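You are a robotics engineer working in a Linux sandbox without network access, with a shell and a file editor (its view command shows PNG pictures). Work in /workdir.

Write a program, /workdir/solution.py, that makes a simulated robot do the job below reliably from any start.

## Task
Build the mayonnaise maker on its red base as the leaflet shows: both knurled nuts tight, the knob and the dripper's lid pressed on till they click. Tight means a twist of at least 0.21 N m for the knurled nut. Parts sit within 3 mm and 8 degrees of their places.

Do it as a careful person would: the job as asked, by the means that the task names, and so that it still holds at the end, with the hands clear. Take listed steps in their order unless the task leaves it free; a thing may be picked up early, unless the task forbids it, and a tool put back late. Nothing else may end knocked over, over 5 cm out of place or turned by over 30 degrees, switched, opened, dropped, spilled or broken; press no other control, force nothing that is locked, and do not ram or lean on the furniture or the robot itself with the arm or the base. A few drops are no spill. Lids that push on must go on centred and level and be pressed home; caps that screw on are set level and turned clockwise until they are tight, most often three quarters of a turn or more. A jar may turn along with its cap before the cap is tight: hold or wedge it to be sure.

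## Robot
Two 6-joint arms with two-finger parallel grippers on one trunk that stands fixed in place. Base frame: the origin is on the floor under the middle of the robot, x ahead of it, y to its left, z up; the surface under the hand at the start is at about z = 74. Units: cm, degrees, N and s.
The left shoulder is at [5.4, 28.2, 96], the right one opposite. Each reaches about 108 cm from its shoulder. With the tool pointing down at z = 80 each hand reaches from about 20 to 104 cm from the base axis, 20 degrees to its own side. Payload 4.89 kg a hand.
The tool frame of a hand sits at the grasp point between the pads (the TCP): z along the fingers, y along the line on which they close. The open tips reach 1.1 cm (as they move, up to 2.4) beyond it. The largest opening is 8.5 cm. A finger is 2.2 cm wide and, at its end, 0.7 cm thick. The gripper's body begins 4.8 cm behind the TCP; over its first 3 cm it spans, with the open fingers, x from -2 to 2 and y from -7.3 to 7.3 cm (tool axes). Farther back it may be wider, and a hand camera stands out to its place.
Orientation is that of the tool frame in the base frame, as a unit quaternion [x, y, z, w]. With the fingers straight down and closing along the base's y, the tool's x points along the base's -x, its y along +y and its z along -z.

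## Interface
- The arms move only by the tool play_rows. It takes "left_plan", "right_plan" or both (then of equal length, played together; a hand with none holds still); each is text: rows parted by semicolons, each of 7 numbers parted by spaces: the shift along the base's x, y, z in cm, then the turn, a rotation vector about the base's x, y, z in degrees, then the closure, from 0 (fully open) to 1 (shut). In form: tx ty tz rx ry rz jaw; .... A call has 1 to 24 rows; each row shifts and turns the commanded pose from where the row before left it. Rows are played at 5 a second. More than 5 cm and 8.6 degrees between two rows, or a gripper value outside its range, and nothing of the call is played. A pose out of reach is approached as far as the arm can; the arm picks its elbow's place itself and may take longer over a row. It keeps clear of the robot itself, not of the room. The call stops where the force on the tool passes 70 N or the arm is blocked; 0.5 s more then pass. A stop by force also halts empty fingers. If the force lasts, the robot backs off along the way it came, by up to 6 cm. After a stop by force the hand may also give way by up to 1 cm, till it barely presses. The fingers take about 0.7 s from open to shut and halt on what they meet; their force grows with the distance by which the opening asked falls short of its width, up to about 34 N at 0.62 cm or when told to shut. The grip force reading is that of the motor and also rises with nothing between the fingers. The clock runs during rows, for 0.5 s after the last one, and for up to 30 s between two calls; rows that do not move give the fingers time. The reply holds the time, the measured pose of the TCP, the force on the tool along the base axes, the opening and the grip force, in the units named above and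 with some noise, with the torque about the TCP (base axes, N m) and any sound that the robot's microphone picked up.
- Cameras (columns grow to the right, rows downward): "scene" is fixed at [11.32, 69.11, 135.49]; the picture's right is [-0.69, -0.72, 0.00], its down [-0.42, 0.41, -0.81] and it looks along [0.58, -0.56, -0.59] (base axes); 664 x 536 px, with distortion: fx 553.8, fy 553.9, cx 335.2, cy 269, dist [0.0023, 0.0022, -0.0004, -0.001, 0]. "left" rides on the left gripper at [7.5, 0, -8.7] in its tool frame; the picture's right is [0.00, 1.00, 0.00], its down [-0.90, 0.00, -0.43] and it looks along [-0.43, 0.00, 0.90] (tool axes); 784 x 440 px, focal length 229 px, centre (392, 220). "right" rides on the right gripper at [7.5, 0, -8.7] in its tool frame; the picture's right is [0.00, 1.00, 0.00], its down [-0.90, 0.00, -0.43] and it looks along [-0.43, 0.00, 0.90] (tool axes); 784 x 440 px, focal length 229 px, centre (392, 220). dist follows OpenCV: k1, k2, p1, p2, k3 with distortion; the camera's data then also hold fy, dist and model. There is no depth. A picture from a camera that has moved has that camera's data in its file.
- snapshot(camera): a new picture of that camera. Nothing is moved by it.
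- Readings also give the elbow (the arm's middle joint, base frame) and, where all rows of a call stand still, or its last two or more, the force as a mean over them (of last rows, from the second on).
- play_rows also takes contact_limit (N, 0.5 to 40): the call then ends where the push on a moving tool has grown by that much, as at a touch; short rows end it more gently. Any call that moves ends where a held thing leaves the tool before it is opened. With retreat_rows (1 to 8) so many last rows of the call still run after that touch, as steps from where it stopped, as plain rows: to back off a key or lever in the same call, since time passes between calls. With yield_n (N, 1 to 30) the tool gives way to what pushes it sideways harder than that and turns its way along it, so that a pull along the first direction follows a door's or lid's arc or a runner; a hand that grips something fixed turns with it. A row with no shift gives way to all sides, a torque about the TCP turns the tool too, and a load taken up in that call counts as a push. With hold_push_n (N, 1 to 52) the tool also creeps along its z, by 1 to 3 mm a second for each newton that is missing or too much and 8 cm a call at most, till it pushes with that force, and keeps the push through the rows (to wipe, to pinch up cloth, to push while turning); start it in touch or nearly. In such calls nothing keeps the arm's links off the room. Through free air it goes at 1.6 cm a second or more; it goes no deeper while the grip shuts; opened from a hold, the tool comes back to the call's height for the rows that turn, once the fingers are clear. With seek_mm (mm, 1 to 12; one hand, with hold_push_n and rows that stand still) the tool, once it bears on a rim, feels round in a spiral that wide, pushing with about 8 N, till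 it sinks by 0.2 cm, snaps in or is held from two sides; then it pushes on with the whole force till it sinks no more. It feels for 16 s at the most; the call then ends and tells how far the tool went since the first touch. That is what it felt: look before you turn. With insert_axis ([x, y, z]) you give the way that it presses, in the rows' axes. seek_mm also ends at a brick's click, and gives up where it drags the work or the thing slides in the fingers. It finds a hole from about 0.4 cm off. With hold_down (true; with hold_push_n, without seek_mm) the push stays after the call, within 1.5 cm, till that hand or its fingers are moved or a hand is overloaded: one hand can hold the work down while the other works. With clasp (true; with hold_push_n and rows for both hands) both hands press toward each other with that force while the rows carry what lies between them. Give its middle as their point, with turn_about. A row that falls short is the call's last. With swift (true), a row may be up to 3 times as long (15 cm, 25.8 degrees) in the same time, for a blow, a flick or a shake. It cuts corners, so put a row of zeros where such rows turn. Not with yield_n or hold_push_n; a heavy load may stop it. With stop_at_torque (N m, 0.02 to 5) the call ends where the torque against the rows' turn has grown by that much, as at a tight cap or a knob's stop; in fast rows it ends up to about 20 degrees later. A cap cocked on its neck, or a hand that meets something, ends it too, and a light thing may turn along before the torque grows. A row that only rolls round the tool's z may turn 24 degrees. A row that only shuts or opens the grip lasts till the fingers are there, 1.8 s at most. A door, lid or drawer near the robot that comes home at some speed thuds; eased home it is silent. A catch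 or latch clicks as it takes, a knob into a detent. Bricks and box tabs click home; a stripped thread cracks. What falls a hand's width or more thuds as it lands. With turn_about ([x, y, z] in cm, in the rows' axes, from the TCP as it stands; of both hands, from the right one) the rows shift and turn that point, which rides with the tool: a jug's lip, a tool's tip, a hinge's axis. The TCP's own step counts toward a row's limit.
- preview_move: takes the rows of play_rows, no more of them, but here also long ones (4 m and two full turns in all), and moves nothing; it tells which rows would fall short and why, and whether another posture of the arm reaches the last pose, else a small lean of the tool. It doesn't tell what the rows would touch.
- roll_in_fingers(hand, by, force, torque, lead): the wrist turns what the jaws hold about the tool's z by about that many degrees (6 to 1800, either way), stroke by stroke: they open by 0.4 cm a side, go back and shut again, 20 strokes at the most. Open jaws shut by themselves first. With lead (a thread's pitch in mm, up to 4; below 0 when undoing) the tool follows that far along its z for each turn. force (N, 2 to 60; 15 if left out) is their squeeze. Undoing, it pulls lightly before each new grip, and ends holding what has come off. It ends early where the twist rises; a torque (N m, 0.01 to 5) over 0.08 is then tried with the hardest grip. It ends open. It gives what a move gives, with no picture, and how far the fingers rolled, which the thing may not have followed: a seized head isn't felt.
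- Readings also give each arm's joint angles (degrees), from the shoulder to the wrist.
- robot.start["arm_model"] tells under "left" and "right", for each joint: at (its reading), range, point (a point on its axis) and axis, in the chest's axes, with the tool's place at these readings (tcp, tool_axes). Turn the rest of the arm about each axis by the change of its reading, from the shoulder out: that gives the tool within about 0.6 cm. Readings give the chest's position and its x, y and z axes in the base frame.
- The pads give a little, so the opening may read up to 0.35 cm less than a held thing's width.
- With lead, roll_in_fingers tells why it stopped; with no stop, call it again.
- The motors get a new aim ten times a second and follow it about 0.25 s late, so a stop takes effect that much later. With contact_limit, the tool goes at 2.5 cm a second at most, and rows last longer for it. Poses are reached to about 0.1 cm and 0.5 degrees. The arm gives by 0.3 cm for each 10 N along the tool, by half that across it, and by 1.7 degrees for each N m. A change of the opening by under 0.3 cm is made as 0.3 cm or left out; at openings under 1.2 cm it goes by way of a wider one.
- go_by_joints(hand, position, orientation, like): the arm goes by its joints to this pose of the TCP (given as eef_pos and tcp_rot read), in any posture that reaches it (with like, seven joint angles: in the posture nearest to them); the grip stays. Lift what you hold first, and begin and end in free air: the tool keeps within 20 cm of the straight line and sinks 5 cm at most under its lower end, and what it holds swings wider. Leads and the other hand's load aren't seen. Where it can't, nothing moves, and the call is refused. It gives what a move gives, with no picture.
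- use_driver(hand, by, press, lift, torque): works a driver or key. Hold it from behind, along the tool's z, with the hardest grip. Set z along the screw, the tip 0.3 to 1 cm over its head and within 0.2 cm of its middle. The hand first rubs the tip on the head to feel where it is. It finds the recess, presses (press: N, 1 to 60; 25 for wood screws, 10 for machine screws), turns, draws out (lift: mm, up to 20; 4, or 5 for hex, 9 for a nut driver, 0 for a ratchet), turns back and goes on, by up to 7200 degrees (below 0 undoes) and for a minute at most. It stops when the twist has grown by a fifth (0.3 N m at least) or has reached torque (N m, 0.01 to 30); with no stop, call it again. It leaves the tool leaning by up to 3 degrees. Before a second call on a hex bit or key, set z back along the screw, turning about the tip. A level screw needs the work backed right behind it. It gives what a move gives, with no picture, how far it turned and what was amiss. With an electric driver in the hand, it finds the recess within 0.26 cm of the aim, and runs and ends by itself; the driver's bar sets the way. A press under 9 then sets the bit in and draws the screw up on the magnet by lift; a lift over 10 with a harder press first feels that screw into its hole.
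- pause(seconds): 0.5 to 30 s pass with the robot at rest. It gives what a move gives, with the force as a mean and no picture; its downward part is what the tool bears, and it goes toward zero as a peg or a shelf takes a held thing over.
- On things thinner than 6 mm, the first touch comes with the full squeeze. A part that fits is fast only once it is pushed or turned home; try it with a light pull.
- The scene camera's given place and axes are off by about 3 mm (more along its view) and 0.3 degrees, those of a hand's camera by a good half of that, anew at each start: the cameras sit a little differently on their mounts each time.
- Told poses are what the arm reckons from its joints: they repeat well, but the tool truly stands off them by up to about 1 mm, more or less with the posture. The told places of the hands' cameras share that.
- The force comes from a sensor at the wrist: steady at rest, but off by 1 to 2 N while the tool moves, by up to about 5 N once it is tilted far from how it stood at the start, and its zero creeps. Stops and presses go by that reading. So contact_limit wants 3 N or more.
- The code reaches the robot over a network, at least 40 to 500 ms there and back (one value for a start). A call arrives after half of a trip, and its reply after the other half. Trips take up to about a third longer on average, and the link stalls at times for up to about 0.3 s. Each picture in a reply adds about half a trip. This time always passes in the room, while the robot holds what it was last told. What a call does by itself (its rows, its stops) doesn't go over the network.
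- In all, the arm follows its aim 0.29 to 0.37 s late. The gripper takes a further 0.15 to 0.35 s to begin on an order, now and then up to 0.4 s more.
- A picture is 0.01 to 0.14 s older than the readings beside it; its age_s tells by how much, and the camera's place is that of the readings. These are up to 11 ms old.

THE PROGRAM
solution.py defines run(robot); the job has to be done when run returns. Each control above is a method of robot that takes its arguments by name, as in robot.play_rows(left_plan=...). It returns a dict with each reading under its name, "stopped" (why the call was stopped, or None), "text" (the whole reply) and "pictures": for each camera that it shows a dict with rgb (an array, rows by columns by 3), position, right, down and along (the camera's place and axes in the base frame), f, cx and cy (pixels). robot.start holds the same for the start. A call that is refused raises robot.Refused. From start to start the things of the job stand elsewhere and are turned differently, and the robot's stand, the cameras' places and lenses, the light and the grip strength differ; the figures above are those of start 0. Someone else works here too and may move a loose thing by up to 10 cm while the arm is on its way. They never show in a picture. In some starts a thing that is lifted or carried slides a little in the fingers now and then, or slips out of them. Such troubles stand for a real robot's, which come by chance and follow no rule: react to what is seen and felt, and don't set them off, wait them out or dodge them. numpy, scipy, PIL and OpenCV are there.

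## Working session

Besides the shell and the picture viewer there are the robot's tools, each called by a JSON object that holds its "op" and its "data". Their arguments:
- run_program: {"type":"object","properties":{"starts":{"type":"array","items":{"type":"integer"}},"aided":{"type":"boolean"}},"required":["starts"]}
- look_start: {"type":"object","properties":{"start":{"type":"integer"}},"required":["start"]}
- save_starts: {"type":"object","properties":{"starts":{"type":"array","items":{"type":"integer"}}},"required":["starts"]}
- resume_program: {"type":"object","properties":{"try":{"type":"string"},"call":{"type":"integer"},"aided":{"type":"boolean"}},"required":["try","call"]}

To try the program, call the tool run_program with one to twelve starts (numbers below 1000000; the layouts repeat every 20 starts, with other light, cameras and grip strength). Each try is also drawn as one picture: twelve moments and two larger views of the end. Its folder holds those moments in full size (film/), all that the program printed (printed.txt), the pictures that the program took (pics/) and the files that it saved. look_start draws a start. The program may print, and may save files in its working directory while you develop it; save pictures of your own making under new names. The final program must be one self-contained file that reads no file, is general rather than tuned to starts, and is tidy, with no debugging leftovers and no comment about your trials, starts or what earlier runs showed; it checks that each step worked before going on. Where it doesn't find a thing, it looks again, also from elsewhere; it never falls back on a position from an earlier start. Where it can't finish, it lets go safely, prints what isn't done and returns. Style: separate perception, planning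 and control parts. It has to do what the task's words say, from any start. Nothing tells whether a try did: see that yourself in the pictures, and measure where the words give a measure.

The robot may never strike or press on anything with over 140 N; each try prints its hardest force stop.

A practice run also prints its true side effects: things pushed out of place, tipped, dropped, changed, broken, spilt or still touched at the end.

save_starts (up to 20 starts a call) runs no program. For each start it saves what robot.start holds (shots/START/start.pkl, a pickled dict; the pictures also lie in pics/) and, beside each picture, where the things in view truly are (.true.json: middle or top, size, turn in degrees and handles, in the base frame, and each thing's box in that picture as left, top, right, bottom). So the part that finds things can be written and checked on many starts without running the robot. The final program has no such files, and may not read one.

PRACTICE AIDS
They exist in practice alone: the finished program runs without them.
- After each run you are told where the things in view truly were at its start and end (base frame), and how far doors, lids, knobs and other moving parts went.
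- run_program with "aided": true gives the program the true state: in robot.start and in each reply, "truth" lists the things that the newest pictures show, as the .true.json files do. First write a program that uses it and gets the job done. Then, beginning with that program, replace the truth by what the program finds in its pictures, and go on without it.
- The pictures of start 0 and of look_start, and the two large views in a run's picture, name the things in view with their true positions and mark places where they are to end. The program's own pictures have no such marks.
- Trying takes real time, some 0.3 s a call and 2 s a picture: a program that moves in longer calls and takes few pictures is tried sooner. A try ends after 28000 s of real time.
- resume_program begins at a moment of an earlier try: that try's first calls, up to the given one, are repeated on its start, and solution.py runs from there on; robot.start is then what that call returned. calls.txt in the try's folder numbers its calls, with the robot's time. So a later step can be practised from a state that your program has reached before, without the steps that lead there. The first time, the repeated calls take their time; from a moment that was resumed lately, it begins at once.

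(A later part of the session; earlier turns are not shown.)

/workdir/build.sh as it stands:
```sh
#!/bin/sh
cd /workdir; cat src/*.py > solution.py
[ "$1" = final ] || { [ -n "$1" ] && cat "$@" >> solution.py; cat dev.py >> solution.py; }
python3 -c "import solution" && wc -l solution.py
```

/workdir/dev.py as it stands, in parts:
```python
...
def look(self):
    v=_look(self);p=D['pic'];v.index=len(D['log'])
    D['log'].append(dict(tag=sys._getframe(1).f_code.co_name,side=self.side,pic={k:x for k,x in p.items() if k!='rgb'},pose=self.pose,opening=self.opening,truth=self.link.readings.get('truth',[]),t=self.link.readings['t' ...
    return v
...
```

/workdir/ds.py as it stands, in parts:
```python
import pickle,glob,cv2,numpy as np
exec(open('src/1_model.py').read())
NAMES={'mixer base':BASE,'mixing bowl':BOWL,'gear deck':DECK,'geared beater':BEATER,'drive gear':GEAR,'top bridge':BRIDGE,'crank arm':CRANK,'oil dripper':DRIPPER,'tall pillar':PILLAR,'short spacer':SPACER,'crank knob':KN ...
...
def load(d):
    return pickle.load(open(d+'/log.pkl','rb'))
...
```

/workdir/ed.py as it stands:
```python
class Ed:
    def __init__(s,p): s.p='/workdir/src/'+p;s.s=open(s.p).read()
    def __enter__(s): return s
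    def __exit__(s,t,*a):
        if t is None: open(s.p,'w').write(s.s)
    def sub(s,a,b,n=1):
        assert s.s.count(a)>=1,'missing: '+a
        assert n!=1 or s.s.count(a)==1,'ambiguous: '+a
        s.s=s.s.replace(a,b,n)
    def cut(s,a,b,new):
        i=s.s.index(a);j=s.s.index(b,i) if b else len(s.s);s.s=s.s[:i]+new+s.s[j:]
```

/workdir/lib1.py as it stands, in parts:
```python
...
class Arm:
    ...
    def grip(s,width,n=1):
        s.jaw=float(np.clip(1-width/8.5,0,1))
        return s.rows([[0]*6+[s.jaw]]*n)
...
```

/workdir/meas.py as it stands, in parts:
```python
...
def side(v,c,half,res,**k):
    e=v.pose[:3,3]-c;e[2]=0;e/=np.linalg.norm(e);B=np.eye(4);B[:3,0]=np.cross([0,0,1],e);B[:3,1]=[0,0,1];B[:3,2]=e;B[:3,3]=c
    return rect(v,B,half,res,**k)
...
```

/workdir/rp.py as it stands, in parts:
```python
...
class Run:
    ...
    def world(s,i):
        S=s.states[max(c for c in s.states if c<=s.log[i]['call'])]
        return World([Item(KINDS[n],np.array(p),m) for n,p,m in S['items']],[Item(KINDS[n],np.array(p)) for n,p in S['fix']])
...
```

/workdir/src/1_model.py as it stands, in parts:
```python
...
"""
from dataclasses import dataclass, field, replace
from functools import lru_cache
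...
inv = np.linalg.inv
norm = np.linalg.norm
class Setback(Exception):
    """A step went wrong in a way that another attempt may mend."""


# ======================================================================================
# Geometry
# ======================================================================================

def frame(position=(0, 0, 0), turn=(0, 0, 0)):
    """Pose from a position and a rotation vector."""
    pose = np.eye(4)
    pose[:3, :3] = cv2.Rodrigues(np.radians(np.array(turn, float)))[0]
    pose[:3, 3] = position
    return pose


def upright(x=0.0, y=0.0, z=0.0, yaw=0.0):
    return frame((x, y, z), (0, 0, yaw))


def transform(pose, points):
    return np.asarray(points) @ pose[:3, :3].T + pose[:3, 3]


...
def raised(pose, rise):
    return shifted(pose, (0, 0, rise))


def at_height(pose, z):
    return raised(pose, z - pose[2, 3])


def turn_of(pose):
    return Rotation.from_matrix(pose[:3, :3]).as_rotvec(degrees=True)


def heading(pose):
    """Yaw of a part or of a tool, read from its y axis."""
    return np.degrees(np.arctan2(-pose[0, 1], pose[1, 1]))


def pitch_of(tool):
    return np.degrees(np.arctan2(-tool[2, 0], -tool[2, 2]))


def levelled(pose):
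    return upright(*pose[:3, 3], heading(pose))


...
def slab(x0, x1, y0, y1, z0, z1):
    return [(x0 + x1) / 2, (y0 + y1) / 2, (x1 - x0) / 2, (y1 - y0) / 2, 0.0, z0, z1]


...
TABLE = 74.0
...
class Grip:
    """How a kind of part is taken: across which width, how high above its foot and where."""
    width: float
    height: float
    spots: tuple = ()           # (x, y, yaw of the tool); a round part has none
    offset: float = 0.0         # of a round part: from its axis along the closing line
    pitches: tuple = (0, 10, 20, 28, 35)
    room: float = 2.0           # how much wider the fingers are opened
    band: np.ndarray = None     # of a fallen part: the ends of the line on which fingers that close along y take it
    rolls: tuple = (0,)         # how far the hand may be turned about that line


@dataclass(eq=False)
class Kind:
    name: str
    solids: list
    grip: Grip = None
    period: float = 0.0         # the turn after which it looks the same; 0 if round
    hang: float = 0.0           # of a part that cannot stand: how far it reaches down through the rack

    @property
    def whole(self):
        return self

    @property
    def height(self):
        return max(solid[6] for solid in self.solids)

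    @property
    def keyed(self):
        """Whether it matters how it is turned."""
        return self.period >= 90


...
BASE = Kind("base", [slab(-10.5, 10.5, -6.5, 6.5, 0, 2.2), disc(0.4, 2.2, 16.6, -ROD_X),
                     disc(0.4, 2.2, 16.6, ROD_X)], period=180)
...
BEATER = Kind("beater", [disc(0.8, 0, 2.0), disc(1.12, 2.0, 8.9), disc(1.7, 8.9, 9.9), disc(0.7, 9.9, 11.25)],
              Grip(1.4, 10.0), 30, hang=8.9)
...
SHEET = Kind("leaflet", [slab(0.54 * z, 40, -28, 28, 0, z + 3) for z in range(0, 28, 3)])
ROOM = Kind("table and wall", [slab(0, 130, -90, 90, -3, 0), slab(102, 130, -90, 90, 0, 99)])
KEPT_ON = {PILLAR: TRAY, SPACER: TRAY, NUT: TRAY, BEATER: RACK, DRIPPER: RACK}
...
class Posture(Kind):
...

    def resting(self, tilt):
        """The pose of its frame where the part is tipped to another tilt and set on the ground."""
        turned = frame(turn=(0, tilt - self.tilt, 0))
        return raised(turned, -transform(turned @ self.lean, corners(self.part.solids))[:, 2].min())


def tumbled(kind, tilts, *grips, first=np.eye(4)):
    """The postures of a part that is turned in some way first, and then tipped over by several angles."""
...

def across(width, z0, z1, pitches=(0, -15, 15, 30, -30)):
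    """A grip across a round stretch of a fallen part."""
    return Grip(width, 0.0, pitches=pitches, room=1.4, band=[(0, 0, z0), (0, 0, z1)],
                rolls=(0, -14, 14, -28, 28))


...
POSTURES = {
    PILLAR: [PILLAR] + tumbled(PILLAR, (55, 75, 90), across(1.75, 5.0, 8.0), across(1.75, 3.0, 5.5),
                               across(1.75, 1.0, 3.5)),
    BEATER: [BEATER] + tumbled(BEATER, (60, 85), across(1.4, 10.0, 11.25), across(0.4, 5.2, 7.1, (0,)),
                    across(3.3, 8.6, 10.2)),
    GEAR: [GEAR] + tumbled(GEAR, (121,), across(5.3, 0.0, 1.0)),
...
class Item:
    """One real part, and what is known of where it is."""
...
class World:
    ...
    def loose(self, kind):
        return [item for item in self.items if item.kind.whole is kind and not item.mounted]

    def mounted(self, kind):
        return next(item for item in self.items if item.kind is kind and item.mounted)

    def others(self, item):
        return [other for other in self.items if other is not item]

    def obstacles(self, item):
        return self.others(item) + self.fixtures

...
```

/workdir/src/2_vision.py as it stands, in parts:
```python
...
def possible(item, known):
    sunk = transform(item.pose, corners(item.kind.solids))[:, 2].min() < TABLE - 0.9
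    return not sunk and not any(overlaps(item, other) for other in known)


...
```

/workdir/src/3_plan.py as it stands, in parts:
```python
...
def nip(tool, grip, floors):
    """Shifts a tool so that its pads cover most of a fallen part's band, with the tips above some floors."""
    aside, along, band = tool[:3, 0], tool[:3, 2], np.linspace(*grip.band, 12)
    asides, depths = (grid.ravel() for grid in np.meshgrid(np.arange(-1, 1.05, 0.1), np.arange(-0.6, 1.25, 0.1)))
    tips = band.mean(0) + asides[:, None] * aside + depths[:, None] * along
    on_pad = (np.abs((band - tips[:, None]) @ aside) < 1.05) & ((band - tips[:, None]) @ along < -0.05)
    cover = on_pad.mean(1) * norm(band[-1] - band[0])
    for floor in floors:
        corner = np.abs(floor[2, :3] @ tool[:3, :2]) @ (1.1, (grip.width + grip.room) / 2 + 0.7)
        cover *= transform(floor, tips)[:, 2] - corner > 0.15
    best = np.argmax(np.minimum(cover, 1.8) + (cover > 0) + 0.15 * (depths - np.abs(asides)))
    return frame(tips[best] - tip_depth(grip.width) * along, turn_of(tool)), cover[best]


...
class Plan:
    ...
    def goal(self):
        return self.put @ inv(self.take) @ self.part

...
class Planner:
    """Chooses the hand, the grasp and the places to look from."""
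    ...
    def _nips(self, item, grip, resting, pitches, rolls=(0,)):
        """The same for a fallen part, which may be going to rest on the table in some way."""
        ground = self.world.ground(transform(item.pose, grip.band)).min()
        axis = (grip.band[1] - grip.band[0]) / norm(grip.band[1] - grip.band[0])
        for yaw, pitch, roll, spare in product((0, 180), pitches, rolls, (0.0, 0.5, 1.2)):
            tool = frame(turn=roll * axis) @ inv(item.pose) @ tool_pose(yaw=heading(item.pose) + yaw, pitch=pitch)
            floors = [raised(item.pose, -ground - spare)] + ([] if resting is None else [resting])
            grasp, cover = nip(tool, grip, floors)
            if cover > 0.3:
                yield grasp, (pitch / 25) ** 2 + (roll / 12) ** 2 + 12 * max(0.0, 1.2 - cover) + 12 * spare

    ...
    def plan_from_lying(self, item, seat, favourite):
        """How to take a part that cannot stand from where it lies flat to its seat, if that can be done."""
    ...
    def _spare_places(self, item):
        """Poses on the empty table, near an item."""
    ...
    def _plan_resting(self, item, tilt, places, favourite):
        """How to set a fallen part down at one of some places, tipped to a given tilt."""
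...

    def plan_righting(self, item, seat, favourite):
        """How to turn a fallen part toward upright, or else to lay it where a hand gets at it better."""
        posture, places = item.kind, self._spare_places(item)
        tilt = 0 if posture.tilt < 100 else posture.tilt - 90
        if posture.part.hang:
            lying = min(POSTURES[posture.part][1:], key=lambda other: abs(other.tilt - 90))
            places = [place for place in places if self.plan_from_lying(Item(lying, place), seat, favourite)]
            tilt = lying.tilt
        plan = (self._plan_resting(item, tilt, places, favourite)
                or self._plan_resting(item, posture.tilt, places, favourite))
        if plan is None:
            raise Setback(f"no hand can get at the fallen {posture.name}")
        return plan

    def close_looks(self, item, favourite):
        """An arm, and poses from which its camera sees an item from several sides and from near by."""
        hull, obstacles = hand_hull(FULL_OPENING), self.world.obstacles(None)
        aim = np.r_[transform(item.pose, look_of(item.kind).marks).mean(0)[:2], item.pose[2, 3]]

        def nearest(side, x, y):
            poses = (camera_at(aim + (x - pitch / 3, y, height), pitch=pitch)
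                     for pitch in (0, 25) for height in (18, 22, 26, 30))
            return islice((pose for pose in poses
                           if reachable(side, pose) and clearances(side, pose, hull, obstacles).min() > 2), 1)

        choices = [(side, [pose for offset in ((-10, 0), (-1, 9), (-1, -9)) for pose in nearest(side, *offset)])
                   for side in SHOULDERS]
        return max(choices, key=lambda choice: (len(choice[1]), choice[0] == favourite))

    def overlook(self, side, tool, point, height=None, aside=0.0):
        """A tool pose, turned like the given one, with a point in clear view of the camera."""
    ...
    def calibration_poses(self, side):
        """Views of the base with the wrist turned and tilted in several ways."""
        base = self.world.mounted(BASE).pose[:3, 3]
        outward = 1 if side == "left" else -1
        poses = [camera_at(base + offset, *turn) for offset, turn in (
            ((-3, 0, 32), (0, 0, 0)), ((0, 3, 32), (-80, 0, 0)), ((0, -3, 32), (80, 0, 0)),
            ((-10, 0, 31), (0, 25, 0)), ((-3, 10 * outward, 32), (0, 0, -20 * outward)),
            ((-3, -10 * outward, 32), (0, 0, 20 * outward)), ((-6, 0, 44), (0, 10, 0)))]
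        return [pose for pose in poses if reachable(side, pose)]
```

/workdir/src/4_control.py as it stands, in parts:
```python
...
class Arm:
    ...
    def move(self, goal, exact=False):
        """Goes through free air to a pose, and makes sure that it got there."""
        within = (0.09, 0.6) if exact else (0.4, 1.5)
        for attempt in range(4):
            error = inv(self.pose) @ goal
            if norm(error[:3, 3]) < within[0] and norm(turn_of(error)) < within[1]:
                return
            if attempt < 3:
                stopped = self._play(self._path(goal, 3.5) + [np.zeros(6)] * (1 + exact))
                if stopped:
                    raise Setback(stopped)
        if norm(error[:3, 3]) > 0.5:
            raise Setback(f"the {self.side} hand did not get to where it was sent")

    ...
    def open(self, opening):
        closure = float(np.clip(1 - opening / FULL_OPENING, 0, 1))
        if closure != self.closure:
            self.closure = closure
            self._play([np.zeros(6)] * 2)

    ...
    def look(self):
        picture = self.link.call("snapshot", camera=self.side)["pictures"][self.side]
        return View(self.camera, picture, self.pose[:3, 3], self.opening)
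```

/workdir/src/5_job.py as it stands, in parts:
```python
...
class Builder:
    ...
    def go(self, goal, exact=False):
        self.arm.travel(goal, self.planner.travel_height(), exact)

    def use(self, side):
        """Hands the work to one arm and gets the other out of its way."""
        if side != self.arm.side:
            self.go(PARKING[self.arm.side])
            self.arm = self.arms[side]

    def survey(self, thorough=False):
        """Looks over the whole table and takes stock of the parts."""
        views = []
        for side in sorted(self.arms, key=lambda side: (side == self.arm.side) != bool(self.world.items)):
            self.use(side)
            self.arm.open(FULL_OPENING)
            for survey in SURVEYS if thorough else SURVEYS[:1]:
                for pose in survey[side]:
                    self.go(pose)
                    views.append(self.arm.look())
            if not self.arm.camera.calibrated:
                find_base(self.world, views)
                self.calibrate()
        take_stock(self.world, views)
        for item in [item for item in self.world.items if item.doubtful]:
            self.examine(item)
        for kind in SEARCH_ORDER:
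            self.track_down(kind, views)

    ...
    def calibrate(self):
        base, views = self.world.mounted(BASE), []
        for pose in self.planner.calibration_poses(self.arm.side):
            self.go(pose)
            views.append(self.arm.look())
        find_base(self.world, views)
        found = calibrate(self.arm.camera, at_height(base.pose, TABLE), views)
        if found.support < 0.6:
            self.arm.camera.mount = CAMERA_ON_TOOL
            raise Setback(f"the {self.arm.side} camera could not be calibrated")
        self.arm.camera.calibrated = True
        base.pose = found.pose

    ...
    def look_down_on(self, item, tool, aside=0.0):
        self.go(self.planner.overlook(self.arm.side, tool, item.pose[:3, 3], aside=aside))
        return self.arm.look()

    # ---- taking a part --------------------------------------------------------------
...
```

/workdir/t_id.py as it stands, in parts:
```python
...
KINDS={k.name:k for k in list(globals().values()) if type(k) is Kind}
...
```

```bash
cd /workdir && grep -n -B8 "did not get" runs/024_start64/notes.txt | cut -c1-200 | head -40; grep -n -B3 "did not get" runs/024_start68/notes.txt | cut -c1-200 | head; cat t_pl.py; cat t_id.py
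```

```text
168-  689.5 #345    close_in beater left pitch 0 yaw -102 -> pitch 1 yaw -1 cost 19.2 to [60. 36. 74.]
169-  721.5 #350     fit beater 85 STRAYED [113] [0.79] 135 moved [-0.08  0.01  0.  ] [ 0.  -0.1 -0.3] at [71.23  7.14 75.39] tilt 86 err [ 0.03  0.04 -0.01] true tilt 85
170-  725.2 #352     fit beater 85 STRAYED [113, 114] [0.78 0.65] 272 moved [-0.03 -0.   -0.05] [ 0.  -0.2 -0.1] at [71.21  7.14 75.32] tilt 86 err [ 0.01  0.04 -0.08] true tilt 85
171-  729.5 #354    SETBACK the fingers closed to 2.96 cm, not to 3.3 cm
172-  729.5 #354  clear_hand
173-  739.6 #356  survey
174-  791.4 #384   stock base[ 62.6  12.   73.9 -93. ] bridge[ 75.8  11.2  74.  -80.9] gear[ 49.1   5.   74.  -21.1] dripper[ 88.1 -18.4  82.1  -0. ] nut[ 63.6 -14.3  75.2  -0. ] nut[63.6 -6.3 75.2 -0
175-  791.4 #384   examine
176:  807.0 #391    SETBACK the right hand did not get to where it was sent
--
182-  855.7 #418    close_in beater left pitch 0 yaw -104 -> pitch 1 yaw -1 cost 21.8 to [60. 36. 74.]
183-  885.0 #422     fit beater 85 STRAYED [142] [0.75] 135 moved [-0.11  0.01  0.04] [ 0. -0. -0.] at [71.23  7.18 75.29] tilt 86 err [-0.07 -0.02 -0.11] true tilt 85
184-  890.2 #425     fit beater 85 STRAYED [142, 143] [0.72 0.64] 271 moved [0.01 0.01 0.03] [ 0.  -0.2  0.2] at [71.23  7.2  75.3 ] tilt 86 err [-0.07 -0.   -0.1 ] true tilt 85
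185-  892.7 #426    SETBACK the fingers closed to 2.96 cm, not to 3.3 cm
186-  892.7 #426  clear_hand
187-  902.7 #428  survey
188-  954.7 #456   stock base[ 62.6  12.   73.9 -93. ] bridge[ 75.8  11.2  74.1 -80.9] gear[ 49.1   4.9  74.  -21.1] dripper[ 88.1 -18.4  82.   -0. ] nut[ 63.6 -14.3  75.1  -0.1] nut[63.6 -6.3 75.1 -2
189-  954.7 #456   examine
190:  969.7 #463    SETBACK the right hand did not get to where it was sent
147-  647.4 #325   close_in beater right pitch -55 yaw -179 -> pitch 30 yaw 53 cost 23.7 to [62.3  15.3  87.46]
148-  659.5 #330    fit beater 85 STRAYED [108] [0.81] 122 moved [-0.03  0.02 -0.  ] [ 0.   0.  -0.3] at [48.89 11.98 75.52] tilt 85 err [-0.01 -0.02  0.12] true tilt 85
149-  662.6 #332    fit beater 85 STRAYED [108, 109] [0.77 0.4 ] 222 moved [-0.   -0.02  0.05] [ 0.   0.1 -0. ] at [48.89 11.95 75.57] tilt 85 err [-0.11  0.05  0.17] true tilt 85
150:  666.4 #335    SETBACK the right hand did not get to where it was sent
--
163-  830.6 #406   close_in beater right pitch -55 yaw -178 -> pitch 30 yaw 53 cost 23.8 to [62.3  15.3  87.46]
164-  842.9 #411    fit beater 85 STRAYED [138] [0.82] 121 moved [-0.02 -0.04 -0.  ] [ 0.   0.1 -0.1] at [49.05 11.76 75.52] tilt 85 err [-0.05 -0.04  0.12] true tilt 85
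165-  846.1 #413    fit beater 85 STRAYED [138, 139] [0.78 0.69] 221 moved [ 0.01 -0.02  0.01] [0.  0.  0.1] at [49.07 11.75 75.53] tilt 85 err [-0.13  0.05  0.13] true tilt 85
166:  849.9 #416    SETBACK the right hand did not get to where it was sent
--
from t_id import *
for a in sys.argv[1:]:
    d,n=glob.glob('runs/%s_start*%s'%(a[:3],a[3:].split('/')[0]))[0],int(a.split('/')[1])
    R,e,vs,it,w,T=setup(d,n);ok=identify(it,vs,w);w0=R.world(e['views'][0])
    for o in w.items: o.mounted=any(m.mounted and m.kind is o.kind and norm(m.pose[:3,3]-o.pose[:3,3])<.6 for m in w0.items)
    step=LEAFLET[R.log[e['views'][0]]['step']];seat=w.seat(step) if any(o.mounted and o.kind is step.host for o in w.items) else upright(62,12,90);P=Planner(w);t0=time.time()
    try:
        p=it.kind.whole.hang and P.plan_from_lying(it,seat,'left');how='direct'
        if not p: p=P.plan_righting(it,seat,'left');how='aside'
        print(a,it.kind.name,it.kind.tilt,how,p.side,p.grip.width,'pitch %.0f yaw %.0f -> %.0f %.0f cost %.1f'%(pitch_of(p.take),heading(p.take),pitch_of(p.put),heading(p.put),p.cost),p.goal[:3,3],'%.0fs'%(time.time()-t0))
    except Setback as x: print(a,x,'%.0fs'%(time.time()-t0))
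    if os.environ.get('DBG'):
        out=[]
        if it.kind.whole.hang: print('  places',sum(bool(P.plan_from_lying(Item(it.kind,q),seat,'left')) for q in P._spare_places(it)),it.pose[:3,3],heading(it.pose))
        for g in [it.kind.grip]+it.kind.spare_grips:
            hull=hand_hull(g.width+g.room)
            for gr,c in P._nips(it,g,it.kind.resting(it.kind.tilt),g.pitches,g.rolls):
                tool=it.pose@gr;O=w.obstacles(it);names=[o.kind.name for o in O+[Item(ROOM,None)] for _ in o.kind.solids]
                for s in SHOULDERS:
                    if reachable(s,tool): r=clearances(s,tool,hull,O);out.append((-r.min(),'   %s %s p%.0f y%.0f r%.0f c%.1f %s %.1f lift %s'%(s,g.width,pitch_of(tool),heading(tool),np.degrees(np.arcsin(tool[2,1])),c,names[r.argmin()],r.min(),reachable(s,raised(tool,19)))))
        for _,s in sorted(out)[:5]: print(s)
from rp import *
import multiprocessing as mp
KINDS={k.name:k for k in list(globals().values()) if type(k) is Kind}
def wholepose(it): return it.pose@it.kind.lean if it.fallen else it.pose
def centre(it):
    c=corners(it.kind.whole.solids);return transform(wholepose(it),(c.min(0)+c.max(0))/2)
def tilt(it): return np.degrees(np.arccos(np.clip(wholepose(it)[2,2],-1,1)))
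def cases(pats):
    out=[]
    for d in sorted(sum((glob.glob(a) for a in pats),[])):
        seen=[]
        for n,e in enumerate(pickle.load(open(d+'/log.pkl','rb')).get('idents') or []):
            key=np.r_[e['pose'][:3,3],e['pose'][:2,0]]
            if any(k==e['kind'] and norm(key-q)<.4 for k,q in seen): continue
            seen.append((e['kind'],key));out.append((d,n))
    return out
def setup(d,n):
    R=Run(d);e=pickle.load(open(d+'/log.pkl','rb'))['idents'][n];vs=[R.view(i) for i in e['views']];k=KINDS[e['kind']]
    it=Item(k,upright(*e['pose'][:3,3]));w=World([Item(KINDS[a],p) for a,p in e['others']]+[it],[Item(KINDS[a],p) for a,p in e['fix']])
    if not any(f.kind is SHEET for f in w.fixtures): w.fixtures.append(Item(SHEET,rough_fit(Item(SHEET,upright(*LEAFLET_STAND,TABLE)),[R.view(i) for i in R.idx('survey')[:6]],[],FOOT_LINE).pose))
    T=[t for i in e['views'] for t in R.log[i]['truth'] if NAMES.get(t['name']) is k and norm(np.array(t['centre'][:2])-it.pose[:2,3])<9 and not any(norm(np.array(t['centre'][:2])-o.pose[:2,3])<.5 for o in w.others(it) if o.kind is k)]
    return R,e,vs,it,w,T
def job(c):
    d,n=c;R,e,vs,it,w,T=setup(d,n);t0=time.time();p0=it.pose[:3,3];ok=identify(it,vs,w)
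    t=min(T,key=lambda t:norm(centre(it)-t['centre'])) if T else None
    s='%s/%d %s true %s '%(d[5:8]+d[-2:],n,it.kind.name,t and t['tilt'])
    good=(not ok and not t) or bool(ok and t and norm(centre(it)-t['centre'])<.45 and (abs(tilt(it)-t['tilt'])<12 or it.kind.whole in(PILLAR,SPACER) and abs(180-tilt(it)-t['tilt'])<12))
    if ok: f=measure(it,vs,(.01,)*6,w.others(it));s+='got %.0f %s n%d err %s'%(tilt(it),np.array(f.shares),f.count,t and centre(it)-t['centre'])
    else: s+='NONE at %s'%(t and np.array(t['centre'])-p0)
    return good,s+' %.0fs'%(time.time()-t0)
if __name__=='__main__':
    C=cases(sys.argv[1:]);g=0
    with mp.Pool(2) as p,open('v/id.txt','w') as f:
        for good,s in p.imap(job,C):
            g+=good;print('ok ' if good else 'BAD',s,file=f,flush=True)
            if not good: print(s,flush=True)
    print(g,'of',len(C))
```

```bash
cd /workdir && sed -n 383,393p runs/024_start64/calls.txt | cut -c1-300; python3 - <<'E'
import pickle,numpy as np
np.set_printoptions(suppress=True,precision=1,linewidth=200)
L=pickle.load(open('runs/024_start64/log.pkl','rb'))['log']
for i,e in enumerate(L):
    if 375<e['call']<400: print(i,e['tag'],e['side'],e['call'],e['pose'][:3,3])
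E
grep -n "stock" runs/024_start64/notes.txt | sed -n 4p | cut -c1-700
```

```text
383 791.4 s play_rows
384 791.7 s snapshot
385 799.1 s play_rows
386 800.7 s play_rows
387 801.1 s snapshot
388 802.8 s play_rows
389 804.6 s play_rows
390 805.8 s play_rows
391 807.0 s play_rows
392 810.4 s play_rows
393 810.8 s snapshot
123 survey right 376 [ 85.1 -10.  103. ]
124 survey right 378 [ 39.5 -11.9 101.4]
125 survey right 380 [ 59.6 -36.1 101.3]
126 survey right 382 [ 85.2 -29.9 103. ]
127 survey right 384 [ 75.4   2.  101.4]
128 examine right 387 [68.1  4.4 91.1]
129 survey right 393 [ 53.5 -11.9 101.2]
130 survey right 395 [ 69.5 -12.  101.4]
131 survey right 397 [ 85.2 -10.  103.1]
132 survey right 399 [ 39.5 -12.  101.2]
163:  666.4 #334   stock base[ 62.6  12.   73.9 -93. ] bridge[ 75.8  11.2  74.  -80.9] gear[ 49.1   4.9  74.  -21.2] dripper[ 88.1 -18.4  82.1  -0. ] nut[ 63.6 -14.3  75.2   0.1] nut[63.6 -6.3 75.1 -0.6] lid[67.7 26.1 74.   0. ] crank[  53.9   -3.    74.  -121.7] knob[ 52.1 -13.8  73.9  -0. ] spacer[68.7 -8.8 75.2  0. ] spacer[68.6 -3.8 75.2 -0. ] beater[  70.3    2.2   74.  -101.3]
```

```bash
cd /workdir && rm -rf src_024 && cp -r src src_024 && python3 - <<'E'
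from ed import Ed
with Ed('1_model.py') as e:
    e.sub('''    """A step went wrong in a way that another attempt may mend."""
''','''    """A step went wrong in a way that another attempt may mend."""


class OutOfReach(Setback):
    """An arm fell short of a pose, without having touched anything."""
''')
    e.sub('''    rolls: tuple = (0,)         # how far the hand may be turned about that line
''','''    rolls: tuple = (0,)         # how far the hand may be turned about that line
    shoulder: float = -99.0     # the height in the part below which it is too wide for the fingers
''')
    e.sub('''def across(width, z0, z1, pitches=(0, -15, 15, 30, -30)):
    """A grip across a round stretch of a fallen part."""
    return Grip(width, 0.0, pitches=pitches, room=1.4, band=[(0, 0, z0), (0, 0, z1)],
                rolls=(0, -14, 14, -28, 28))
''','''def across(width, z0, z1, pitches=(0, -15, 15, 30, -30), **more):
    """A grip across a round stretch of a fallen part."""
    return Grip(width, 0.0, pitches=pitches, room=1.4, band=[(0, 0, z0), (0, 0, z1)],
                rolls=(0, -14, 14, -28, 28), **more)
''')
    e.sub('''    BEATER: [BEATER] + tumbled(BEATER, (60, 85), across(1.4, 10.0, 11.25), across(0.4, 5.2, 7.1, (0,)),
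                    across(3.3, 8.6, 10.2)),''','''    BEATER: [BEATER] + tumbled(BEATER, (60, 85), across(1.4, 10.0, 11.25, shoulder=9.9),
                               across(0.4, 5.2, 7.1, (0,)), across(3.15, 8.6, 10.2)),''')
    e.sub('''ROOM = Kind("table and wall", [slab(0, 130, -90, 90, -3, 0), slab(102, 130, -90, 90, 0, 99)])''',
          '''ROOM = Kind("table, wall and trunk", [slab(0, 130, -90, 90, -3, 0), slab(102, 130, -90, 90, 0, 99),
                                      slab(-20, 19, -16, 16, 0, 60)])''')
with Ed('3_plan.py') as e:
    e.sub('''        cover *= transform(floor, tips)[:, 2] - corner > 0.15
''','''        cover *= transform(floor, tips)[:, 2] - corner - 2.0 * max(floor[2, :3] @ along, 0.0) > 0.15
''')
    e.sub('''            floors = [raised(item.pose, -ground - spare)] + ([] if resting is None else [resting])
            grasp, cover = nip(tool, grip, floors)
''','''            floors = [raised(item.pose, -ground - spare), raised(inv(item.kind.lean), -grip.shoulder)]
            grasp, cover = nip(tool, grip, floors if resting is None else floors + [resting])
''')
    e.cut('    def plan_righting(self, item, seat, favourite):','    def close_looks(','''    def _leads_on(self, item, seat, favourite):
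        """Whether a part that lies in some way can be brought nearer to upright from there."""
        if item.kind.part.hang:
            return self.plan_from_lying(item, seat, favourite) is not None
        places = [item.pose @ upright(yaw=yaw) for yaw in (0, 90, 180, 270)]
        return self._plan_resting(item, item.kind.next_tilt, places, favourite) is not None

    def plan_righting(self, item, seat, favourite):
        """How to turn a fallen part toward upright, or else to lay it where a hand gets at it better."""
        posture, rest = item.kind, Planner(World(self.world.others(item), self.world.fixtures))
        for tilt in (posture.next_tilt, posture.tilt):
            after = min((other for other in POSTURES[posture.part] if other is not other.whole),
                        key=lambda other: abs(other.tilt - tilt) + 99 * (other.first != posture.first))
            places = (place for place in self._spare_places(item)
                      if tilt == 0 or rest._leads_on(Item(after, place), seat, favourite))
            if plan := self._plan_resting(item, tilt, list(islice(places, 24 if tilt == 0 else 8)), favourite):
                return plan
        raise Setback(f"no hand can get at the fallen {posture.name}")

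''')
E
grep -n "first" src/1_model.py
```

```text
235:def tumbled(kind, tilts, *grips, first=np.eye(4)):
236:    """The postures of a part that is turned in some way first, and then tipped over by several angles."""
239:        lean = frame(turn=(0, tilt, 0)) @ first
268:    CRANK: [CRANK] + tumbled(CRANK, (60, 90), CRANK_ENDS, first=upright(yaw=90))
269:    + tumbled(CRANK, (60, 90), CRANK_ENDS, first=upright(yaw=-90))
270:    + tumbled(CRANK, (180,), CRANK_ENDS, first=upright(yaw=90) @ frame(turn=(0, 14, 0))),
277:    """One part going onto its host: its seat, and the height at which it first meets its guide."""
```

```bash
cd /workdir && python3 - <<'E'
from ed import Ed
with Ed('1_model.py') as e:
    e.sub('''    def resting(self, tilt):
''','''    @property
    def next_tilt(self):
        """The tilt to which a hand can turn it in one go; a part that cannot stand is laid flat."""
        return self.tipped(90).tilt if self.part.hang else 0 if self.tilt < 100 else self.tilt - 90

    def tipped(self, tilt):
        """The posture nearest to this one at another tilt."""
        lean = frame(turn=(0, tilt - self.tilt, 0)) @ self.lean
        return min((other for other in POSTURES[self.part] if other is not self.part),
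                   key=lambda other: norm(turn_of(inv(other.lean) @ lean)))

    def resting(self, tilt):
''')
with Ed('3_plan.py') as e:
    e.cut('    def _leads_on(self, item, seat, favourite):','    def close_looks(','''    def _leads_on(self, item, seat, favourite):
        """Whether a part that lies in some way can be brought nearer to upright from there."""
        if item.kind.part.hang and item.kind.tilt == item.kind.next_tilt:
            return self.plan_from_lying(item, seat, favourite) is not None
        places = [item.pose @ upright(yaw=yaw) for yaw in (0, 90, 180, 270)]
        return self._plan_resting(item, item.kind.next_tilt, places, favourite) is not None

    def plan_righting(self, item, seat, favourite):
        """How to turn a fallen part toward upright, or else to lay it where a hand gets at it better."""
        posture, later = item.kind, Planner(World(self.world.others(item), self.world.fixtures))
        for tilt in (posture.next_tilt, posture.tilt):
            settled = posture.tipped(180 if tilt == 180 else 90)
            places = [place for place in self._spare_places(item)
                      if tilt < 40 or later._leads_on(Item(settled, place), seat, favourite)]
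            if plan := self._plan_resting(item, tilt, places, favourite):
                return plan
        raise Setback(f"no hand can get at the fallen {posture.name}")

''')
with Ed('4_control.py') as e:
    e.sub('raise Setback(f"the {self.side} hand did not get','raise OutOfReach(f"the {self.side} hand did not get')
with Ed('5_job.py') as e:
    e.sub('''    def use(self, side):
''','''    def look_from(self, pose):
        """A view from a pose, or from as near to it as the arm gets."""
        with suppress(OutOfReach):
            self.go(pose)
        return self.arm.look()

    def use(self, side):
''')
    e.sub('''                for pose in survey[side]:
                    self.go(pose)
                    views.append(self.arm.look())
''','''                views += [self.look_from(pose) for pose in survey[side]]
''')
    e.sub('''        views = []
        for pose in poses:
            self.go(pose)
            views.append(self.arm.look())
''','''        views = [self.look_from(pose) for pose in poses]
''')
    e.sub('''        base, views = self.world.mounted(BASE), []
        for pose in self.planner.calibration_poses(self.arm.side):
            self.go(pose)
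            views.append(self.arm.look())
''','''        base = self.world.mounted(BASE)
        views = [self.look_from(pose) for pose in self.planner.calibration_poses(self.arm.side)]
''')
    e.sub('''        self.go(self.planner.overlook(self.arm.side, tool, item.pose[:3, 3], aside=aside))
        return self.arm.look()
''','''        return self.look_from(self.planner.overlook(self.arm.side, tool, item.pose[:3, 3], aside=aside))
''')
with Ed('1_model.py') as e:
    e.sub('from dataclasses import','from contextlib import suppress\nfrom dataclasses import')
E
sed -i "s/tag=sys._getframe(1).f_code.co_name/tag=next(n for n in (sys._getframe(k).f_code.co_name for k in (1,2,3,4)) if n not in('look_from','<listcomp>'))/" dev.py; ./build.sh; cat rp.py; for d in 59 63 67; do echo $d; cat runs/024_start$d/printed.txt | head -12 | cut -c1-200; done
```

```text
2019 solution.py
"""replay helper: from rp import *; R=Run('runs/..')"""
import pickle,glob,os,sys,time
for f in sorted(glob.glob('/workdir/src/*.py')): exec(open(f).read())
np.set_printoptions(suppress=True,precision=2,linewidth=200)
NAMES={'mixer base':BASE,'mixing bowl':BOWL,'gear deck':DECK,'geared beater':BEATER,'drive gear':GEAR,'top bridge':BRIDGE,'crank arm':CRANK,'oil dripper':DRIPPER,'tall pillar':PILLAR,'short spacer':SPACER,'crank knob':KNOB,'dripper lid':LID,'knurled nut':NUT}
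KINDS={k.name:k for k in list(globals().values()) if isinstance(k,Kind)}
MID={'deck':(0,-.2),'bridge':(0,.9),'crank':(1.65,0)}
def tpose(t):
    k=NAMES[t['name']];m=MID.get(k.name,(0,0))
    return upright(*t['centre'][:2],t['foot_top_z'][0] if t['tilt']<1 else t['centre'][2]-k.height/2,t['yaw'])@frame((-m[0],-m[1],0))
class Run:
    def __init__(s,d):
        s.d=d;P=pickle.load(open(d+'/log.pkl','rb'));s.log=P['log'];s.states=P['states'] or {}
        s.final={e['side']:e for e in s.log};s.files=sorted((f for f in glob.glob(d+'/pics/*.png') if not os.path.basename(f).startswith('000_')),key=lambda f:int(os.path.basename(f).split('_')[0]))
    def rgb(s,i):
        return cv2.imread(s.files[i-len(s.log)])[...,::-1]
    def view(s,i,final=True):
        e=s.log[i];c=s.final[e['side']] if final else e
        v=View(Camera(c['mount'],c['table'],True),dict(e['pic'],rgb=s.rgb(i)),e['pose'][:3,3],e['opening']);v.index=i;return v
    def things(s,i): return [Item(NAMES[t['name']],tpose(t)) for t in s.log[i]['truth'] if t['name'] in NAMES]
    def idx(s,tag): return [i for i,e in enumerate(s.log) if e['tag']==tag]
    def world(s,i):
        S=s.states[max(c for c in s.states if c<=s.log[i]['call'])]
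        return World([Item(KINDS[n],np.array(p),m) for n,p,m in S['items']],[Item(KINDS[n],np.array(p)) for n,p in S['fix']])
def overlay(v,kind,pose,blockers=(),S=400,txt='',pad=1.25):
    tr=Trace(v,kind,pose,2,blockers).match();px=tr.pixels
    if len(px)==0: return np.zeros((S,S,3),np.uint8)
    c=(px.min(0)+px.max(0))/2;h=max((px.max(0)-px.min(0)).max()/2*pad,22);s=S/2/h
    M=np.array([[s,0,S/2-c[0]*s],[0,s,S/2-c[1]*s]]);im=cv2.warpAffine(np.clip(v.rgb[...,::-1]*100,0,255).astype(np.uint8),M,(S,S),flags=cv2.INTER_CUBIC)
    for p,q,w in zip(px,tr.found,tr.weight):
        a=((p-c)*s+S/2);b=((q-c)*s+S/2)
        cv2.circle(im,tuple((a*8).astype(int)),8,(255,0,255),-1,cv2.LINE_AA,3)
        if w>.1: cv2.circle(im,tuple((b*8).astype(int)),10,(0,255,0) if w>.5 else (0,200,255),-1,cv2.LINE_AA,3)
    cv2.putText(im,txt,(4,14),0,.5,(0,255,255),1);return im
def save(ims,n=3,name='v/a.png'):
    while len(ims)%n: ims.append(np.zeros_like(ims[0]))
    if os.path.exists(name): os.remove(name)
    cv2.imwrite(name,np.vstack([np.hstack(ims[i:i+n]) for i in range(0,len(ims),n)]))
59
spacer U
gear| U
nut| U
pillar| U
pillar| U
nut 180 90 90 90 90 90 GAVE UP
knob| 87 U
63
pillar U
nut| 135 U
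knob| U
lid 180 90 90 90 90 90 GAVE UP
crank U
spacer !not found 90 !no hand can get at the fallen spacer 90 !no hand can get at the fallen spacer
gear| U
67
crank U
spacer U
gear U
nut 90 90 90 90 90 90 GAVE UP
pillar| U
pillar| U
nut 90 90 90 90 90 90 GAVE UP
```

```bash
cd /workdir && export OMP_NUM_THREADS=1 && cat > t_rt.py <<'E'
"""offline: plan the whole chain of righting moves for a part in some posture in the world of a run"""
from t_id import *
def job(a):
    d,kn,tilts,xy=a;R=Run(d);S=R.states[min(R.states)];w=R.world(len(R.log)-1) if 0 else World([Item(KINDS[n],np.array(p),m) for n,p,m in S['items']],[Item(KINDS[n],np.array(p)) for n,p in S['fix']])
    k=KINDS[kn];w.items.remove(w.loose(k)[0]);post=next(p for p in POSTURES[k] if p is not k and p.tilt==tilts);it=Item(post,upright(*xy[:2],TABLE,xy[2]));w.items.append(it)
    b=w.mounted(BASE).pose;seat=b@upright(2.2,-1.2,3) if k is BEATER else b@upright(0,-4.4,10);P=Planner(w);s='%s %s %d at %s:'%(d[-2:],kn,tilts,xy);t0=time.time()
    if not possible(it,w.obstacles(it)): return s+' overlaps'
    for _ in range(4):
        if k.hang and (p:=P.plan_from_lying(it,seat,'left')): s+=' direct %s p%.0f y%.0f c%.0f'%(p.side,pitch_of(p.take),heading(p.take),p.cost);break
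        try: p=P.plan_righting(it,seat,'left')
        except Setback: s+=' NOPLAN';break
        L=p.goal@it.kind.lean;t=np.degrees(np.arccos(np.clip(L[2,2],-1,1)));s+=' ->%.0f(%s w%.1f p%.0f>%.0f c%.0f %s)'%(t,p.side[0],p.grip.width,pitch_of(p.take),pitch_of(p.put),p.cost,p.goal[:2,3].round())
        if t<40: break
        it.kind=it.kind.tipped(180 if t>170 else 90);it.pose=at_height(levelled(p.goal),TABLE)
        if t<170: it.pose=upright(*p.goal[:2,3],TABLE,np.degrees(np.arctan2(L[1,2],L[0,2])))
    return s+' %.0fs'%(time.time()-t0)
if __name__=='__main__':
    rng=np.random.default_rng(1);C=[]
    for d in sorted(glob.glob('runs/024_start*[02468]')):
        for kn,t in (('nut',180),('lid',180),('beater',85),('crank',180),('knob',180),('dripper',180)):
            if rng.random()<.6: C.append((d,kn,t,(int(rng.uniform(40,60)),int(rng.choice([-1,1])*rng.uniform(25,35)),int(rng.uniform(-180,180)))))
    with mp.Pool(2) as p:
        for s in p.imap(job,C): print(s,flush=True)
E
timeout 560 python3 t_rt.py
```

```text
58 nut 180 at (59, -34, -67): ->90(r w2.8 p-60>30 c21 [ 60. -36.]) ->0(r w2.8 p-55>35 c19 [ 60. -36.]) 8s
58 lid 180 at (56, -29, 17): ->90(r w3.2 p-55>35 c19 [ 60. -36.]) ->0(r w3.2 p-55>35 c15 [ 60. -36.]) 10s
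58 beater 85 at (55, 28, 103): direct left p-55 y103 c24 0s
58 crank 180 at (49, 26, -34): ->166(l w5.0 p0>0 c5 [44. 28.]) ->0(l w5.0 p29>-61 c19 [44. 36.]) 10s
58 knob 180 at (45, -27, -5): ->90(r w1.9 p29>-61 c25 [ 44. -20.]) ->0(l w1.9 p36>-51 c10 [ 44. -20.]) 6s
60 beater 85 at (45, 26, 169): ->85(l w1.4 p0>0 c2 [44. 12.]) direct left p-55 y90 c14 4s
60 crank 180 at (42, -32, 40): ->90(r w5.0 p29>-61 c13 [ 52. -36.]) ->0(r w5.0 p29>-61 c19 [ 52. -36.]) 3s
60 dripper 180 at (50, 29, -157): ->90(l w3.2 p29>-61 c11 [44. 20.]) direct left p-55 y90 c11 7s
62 beater 85 at (45, -30, 3): direct right p-55 y3 c14 0s
62 knob 180 at (56, 31, 103): ->180(l w1.9 p15>15 c16 [60. 28.]) ->90(l w1.9 p29>-61 c24 [44. 12.]) ->0(r w1.9 p36>-51 c9 [ 44. -28.]) 41s
62 dripper 180 at (56, -25, 127): ->90(r w3.2 p29>-61 c11 [ 52. -36.]) direct right p-55 y135 c12 7s
64 beater 85 at (45, -25, 52): direct right p-55 y52 c14 0s
64 dripper 180 at (44, 33, 166): ->90(l w3.2 p29>-61 c12 [44. 28.]) direct left p-55 y90 c11 5s
66 nut 180 at (49, 33, -27): ->90(l w2.8 p36>-54 c24 [44. 20.]) ->0(r w2.8 p36>-54 c14 [44. 12.]) 9s
66 lid 180 at (40, -34, 117): ->90(r w3.2 p-55>35 c19 [ 52. -36.]) ->0(r w3.2 p-55>35 c15 [ 60. -36.]) 8s
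66 knob 180 at (55, 27, 119): ->90(l w1.9 p29>-61 c27 [44. 20.]) ->0(r w1.9 p36>-51 c9 [44. 12.]) 8s
66 dripper 180 at (56, -28, -65): ->90(r w3.2 p29>-61 c12 [ 52. -36.]) direct right p-55 y135 c12 6s
68 lid 180 at (47, -25, -85): ->90(r w3.2 p-55>35 c19 [ 60. -36.]) ->0(r w3.2 p-55>35 c15 [ 60. -36.]) 9s
68 beater 85 at (42, -28, 81): direct right p-55 y81 c14 0s
68 knob 180 at (57, 31, 111): overlaps
68 dripper 180 at (50, 34, -92): ->90(l w3.2 p-55>35 c22 [44. 12.]) direct left p-55 y-90 c11 6s
```

```bash
cd /workdir && ./build.sh
```

```text
2019 solution.py
```

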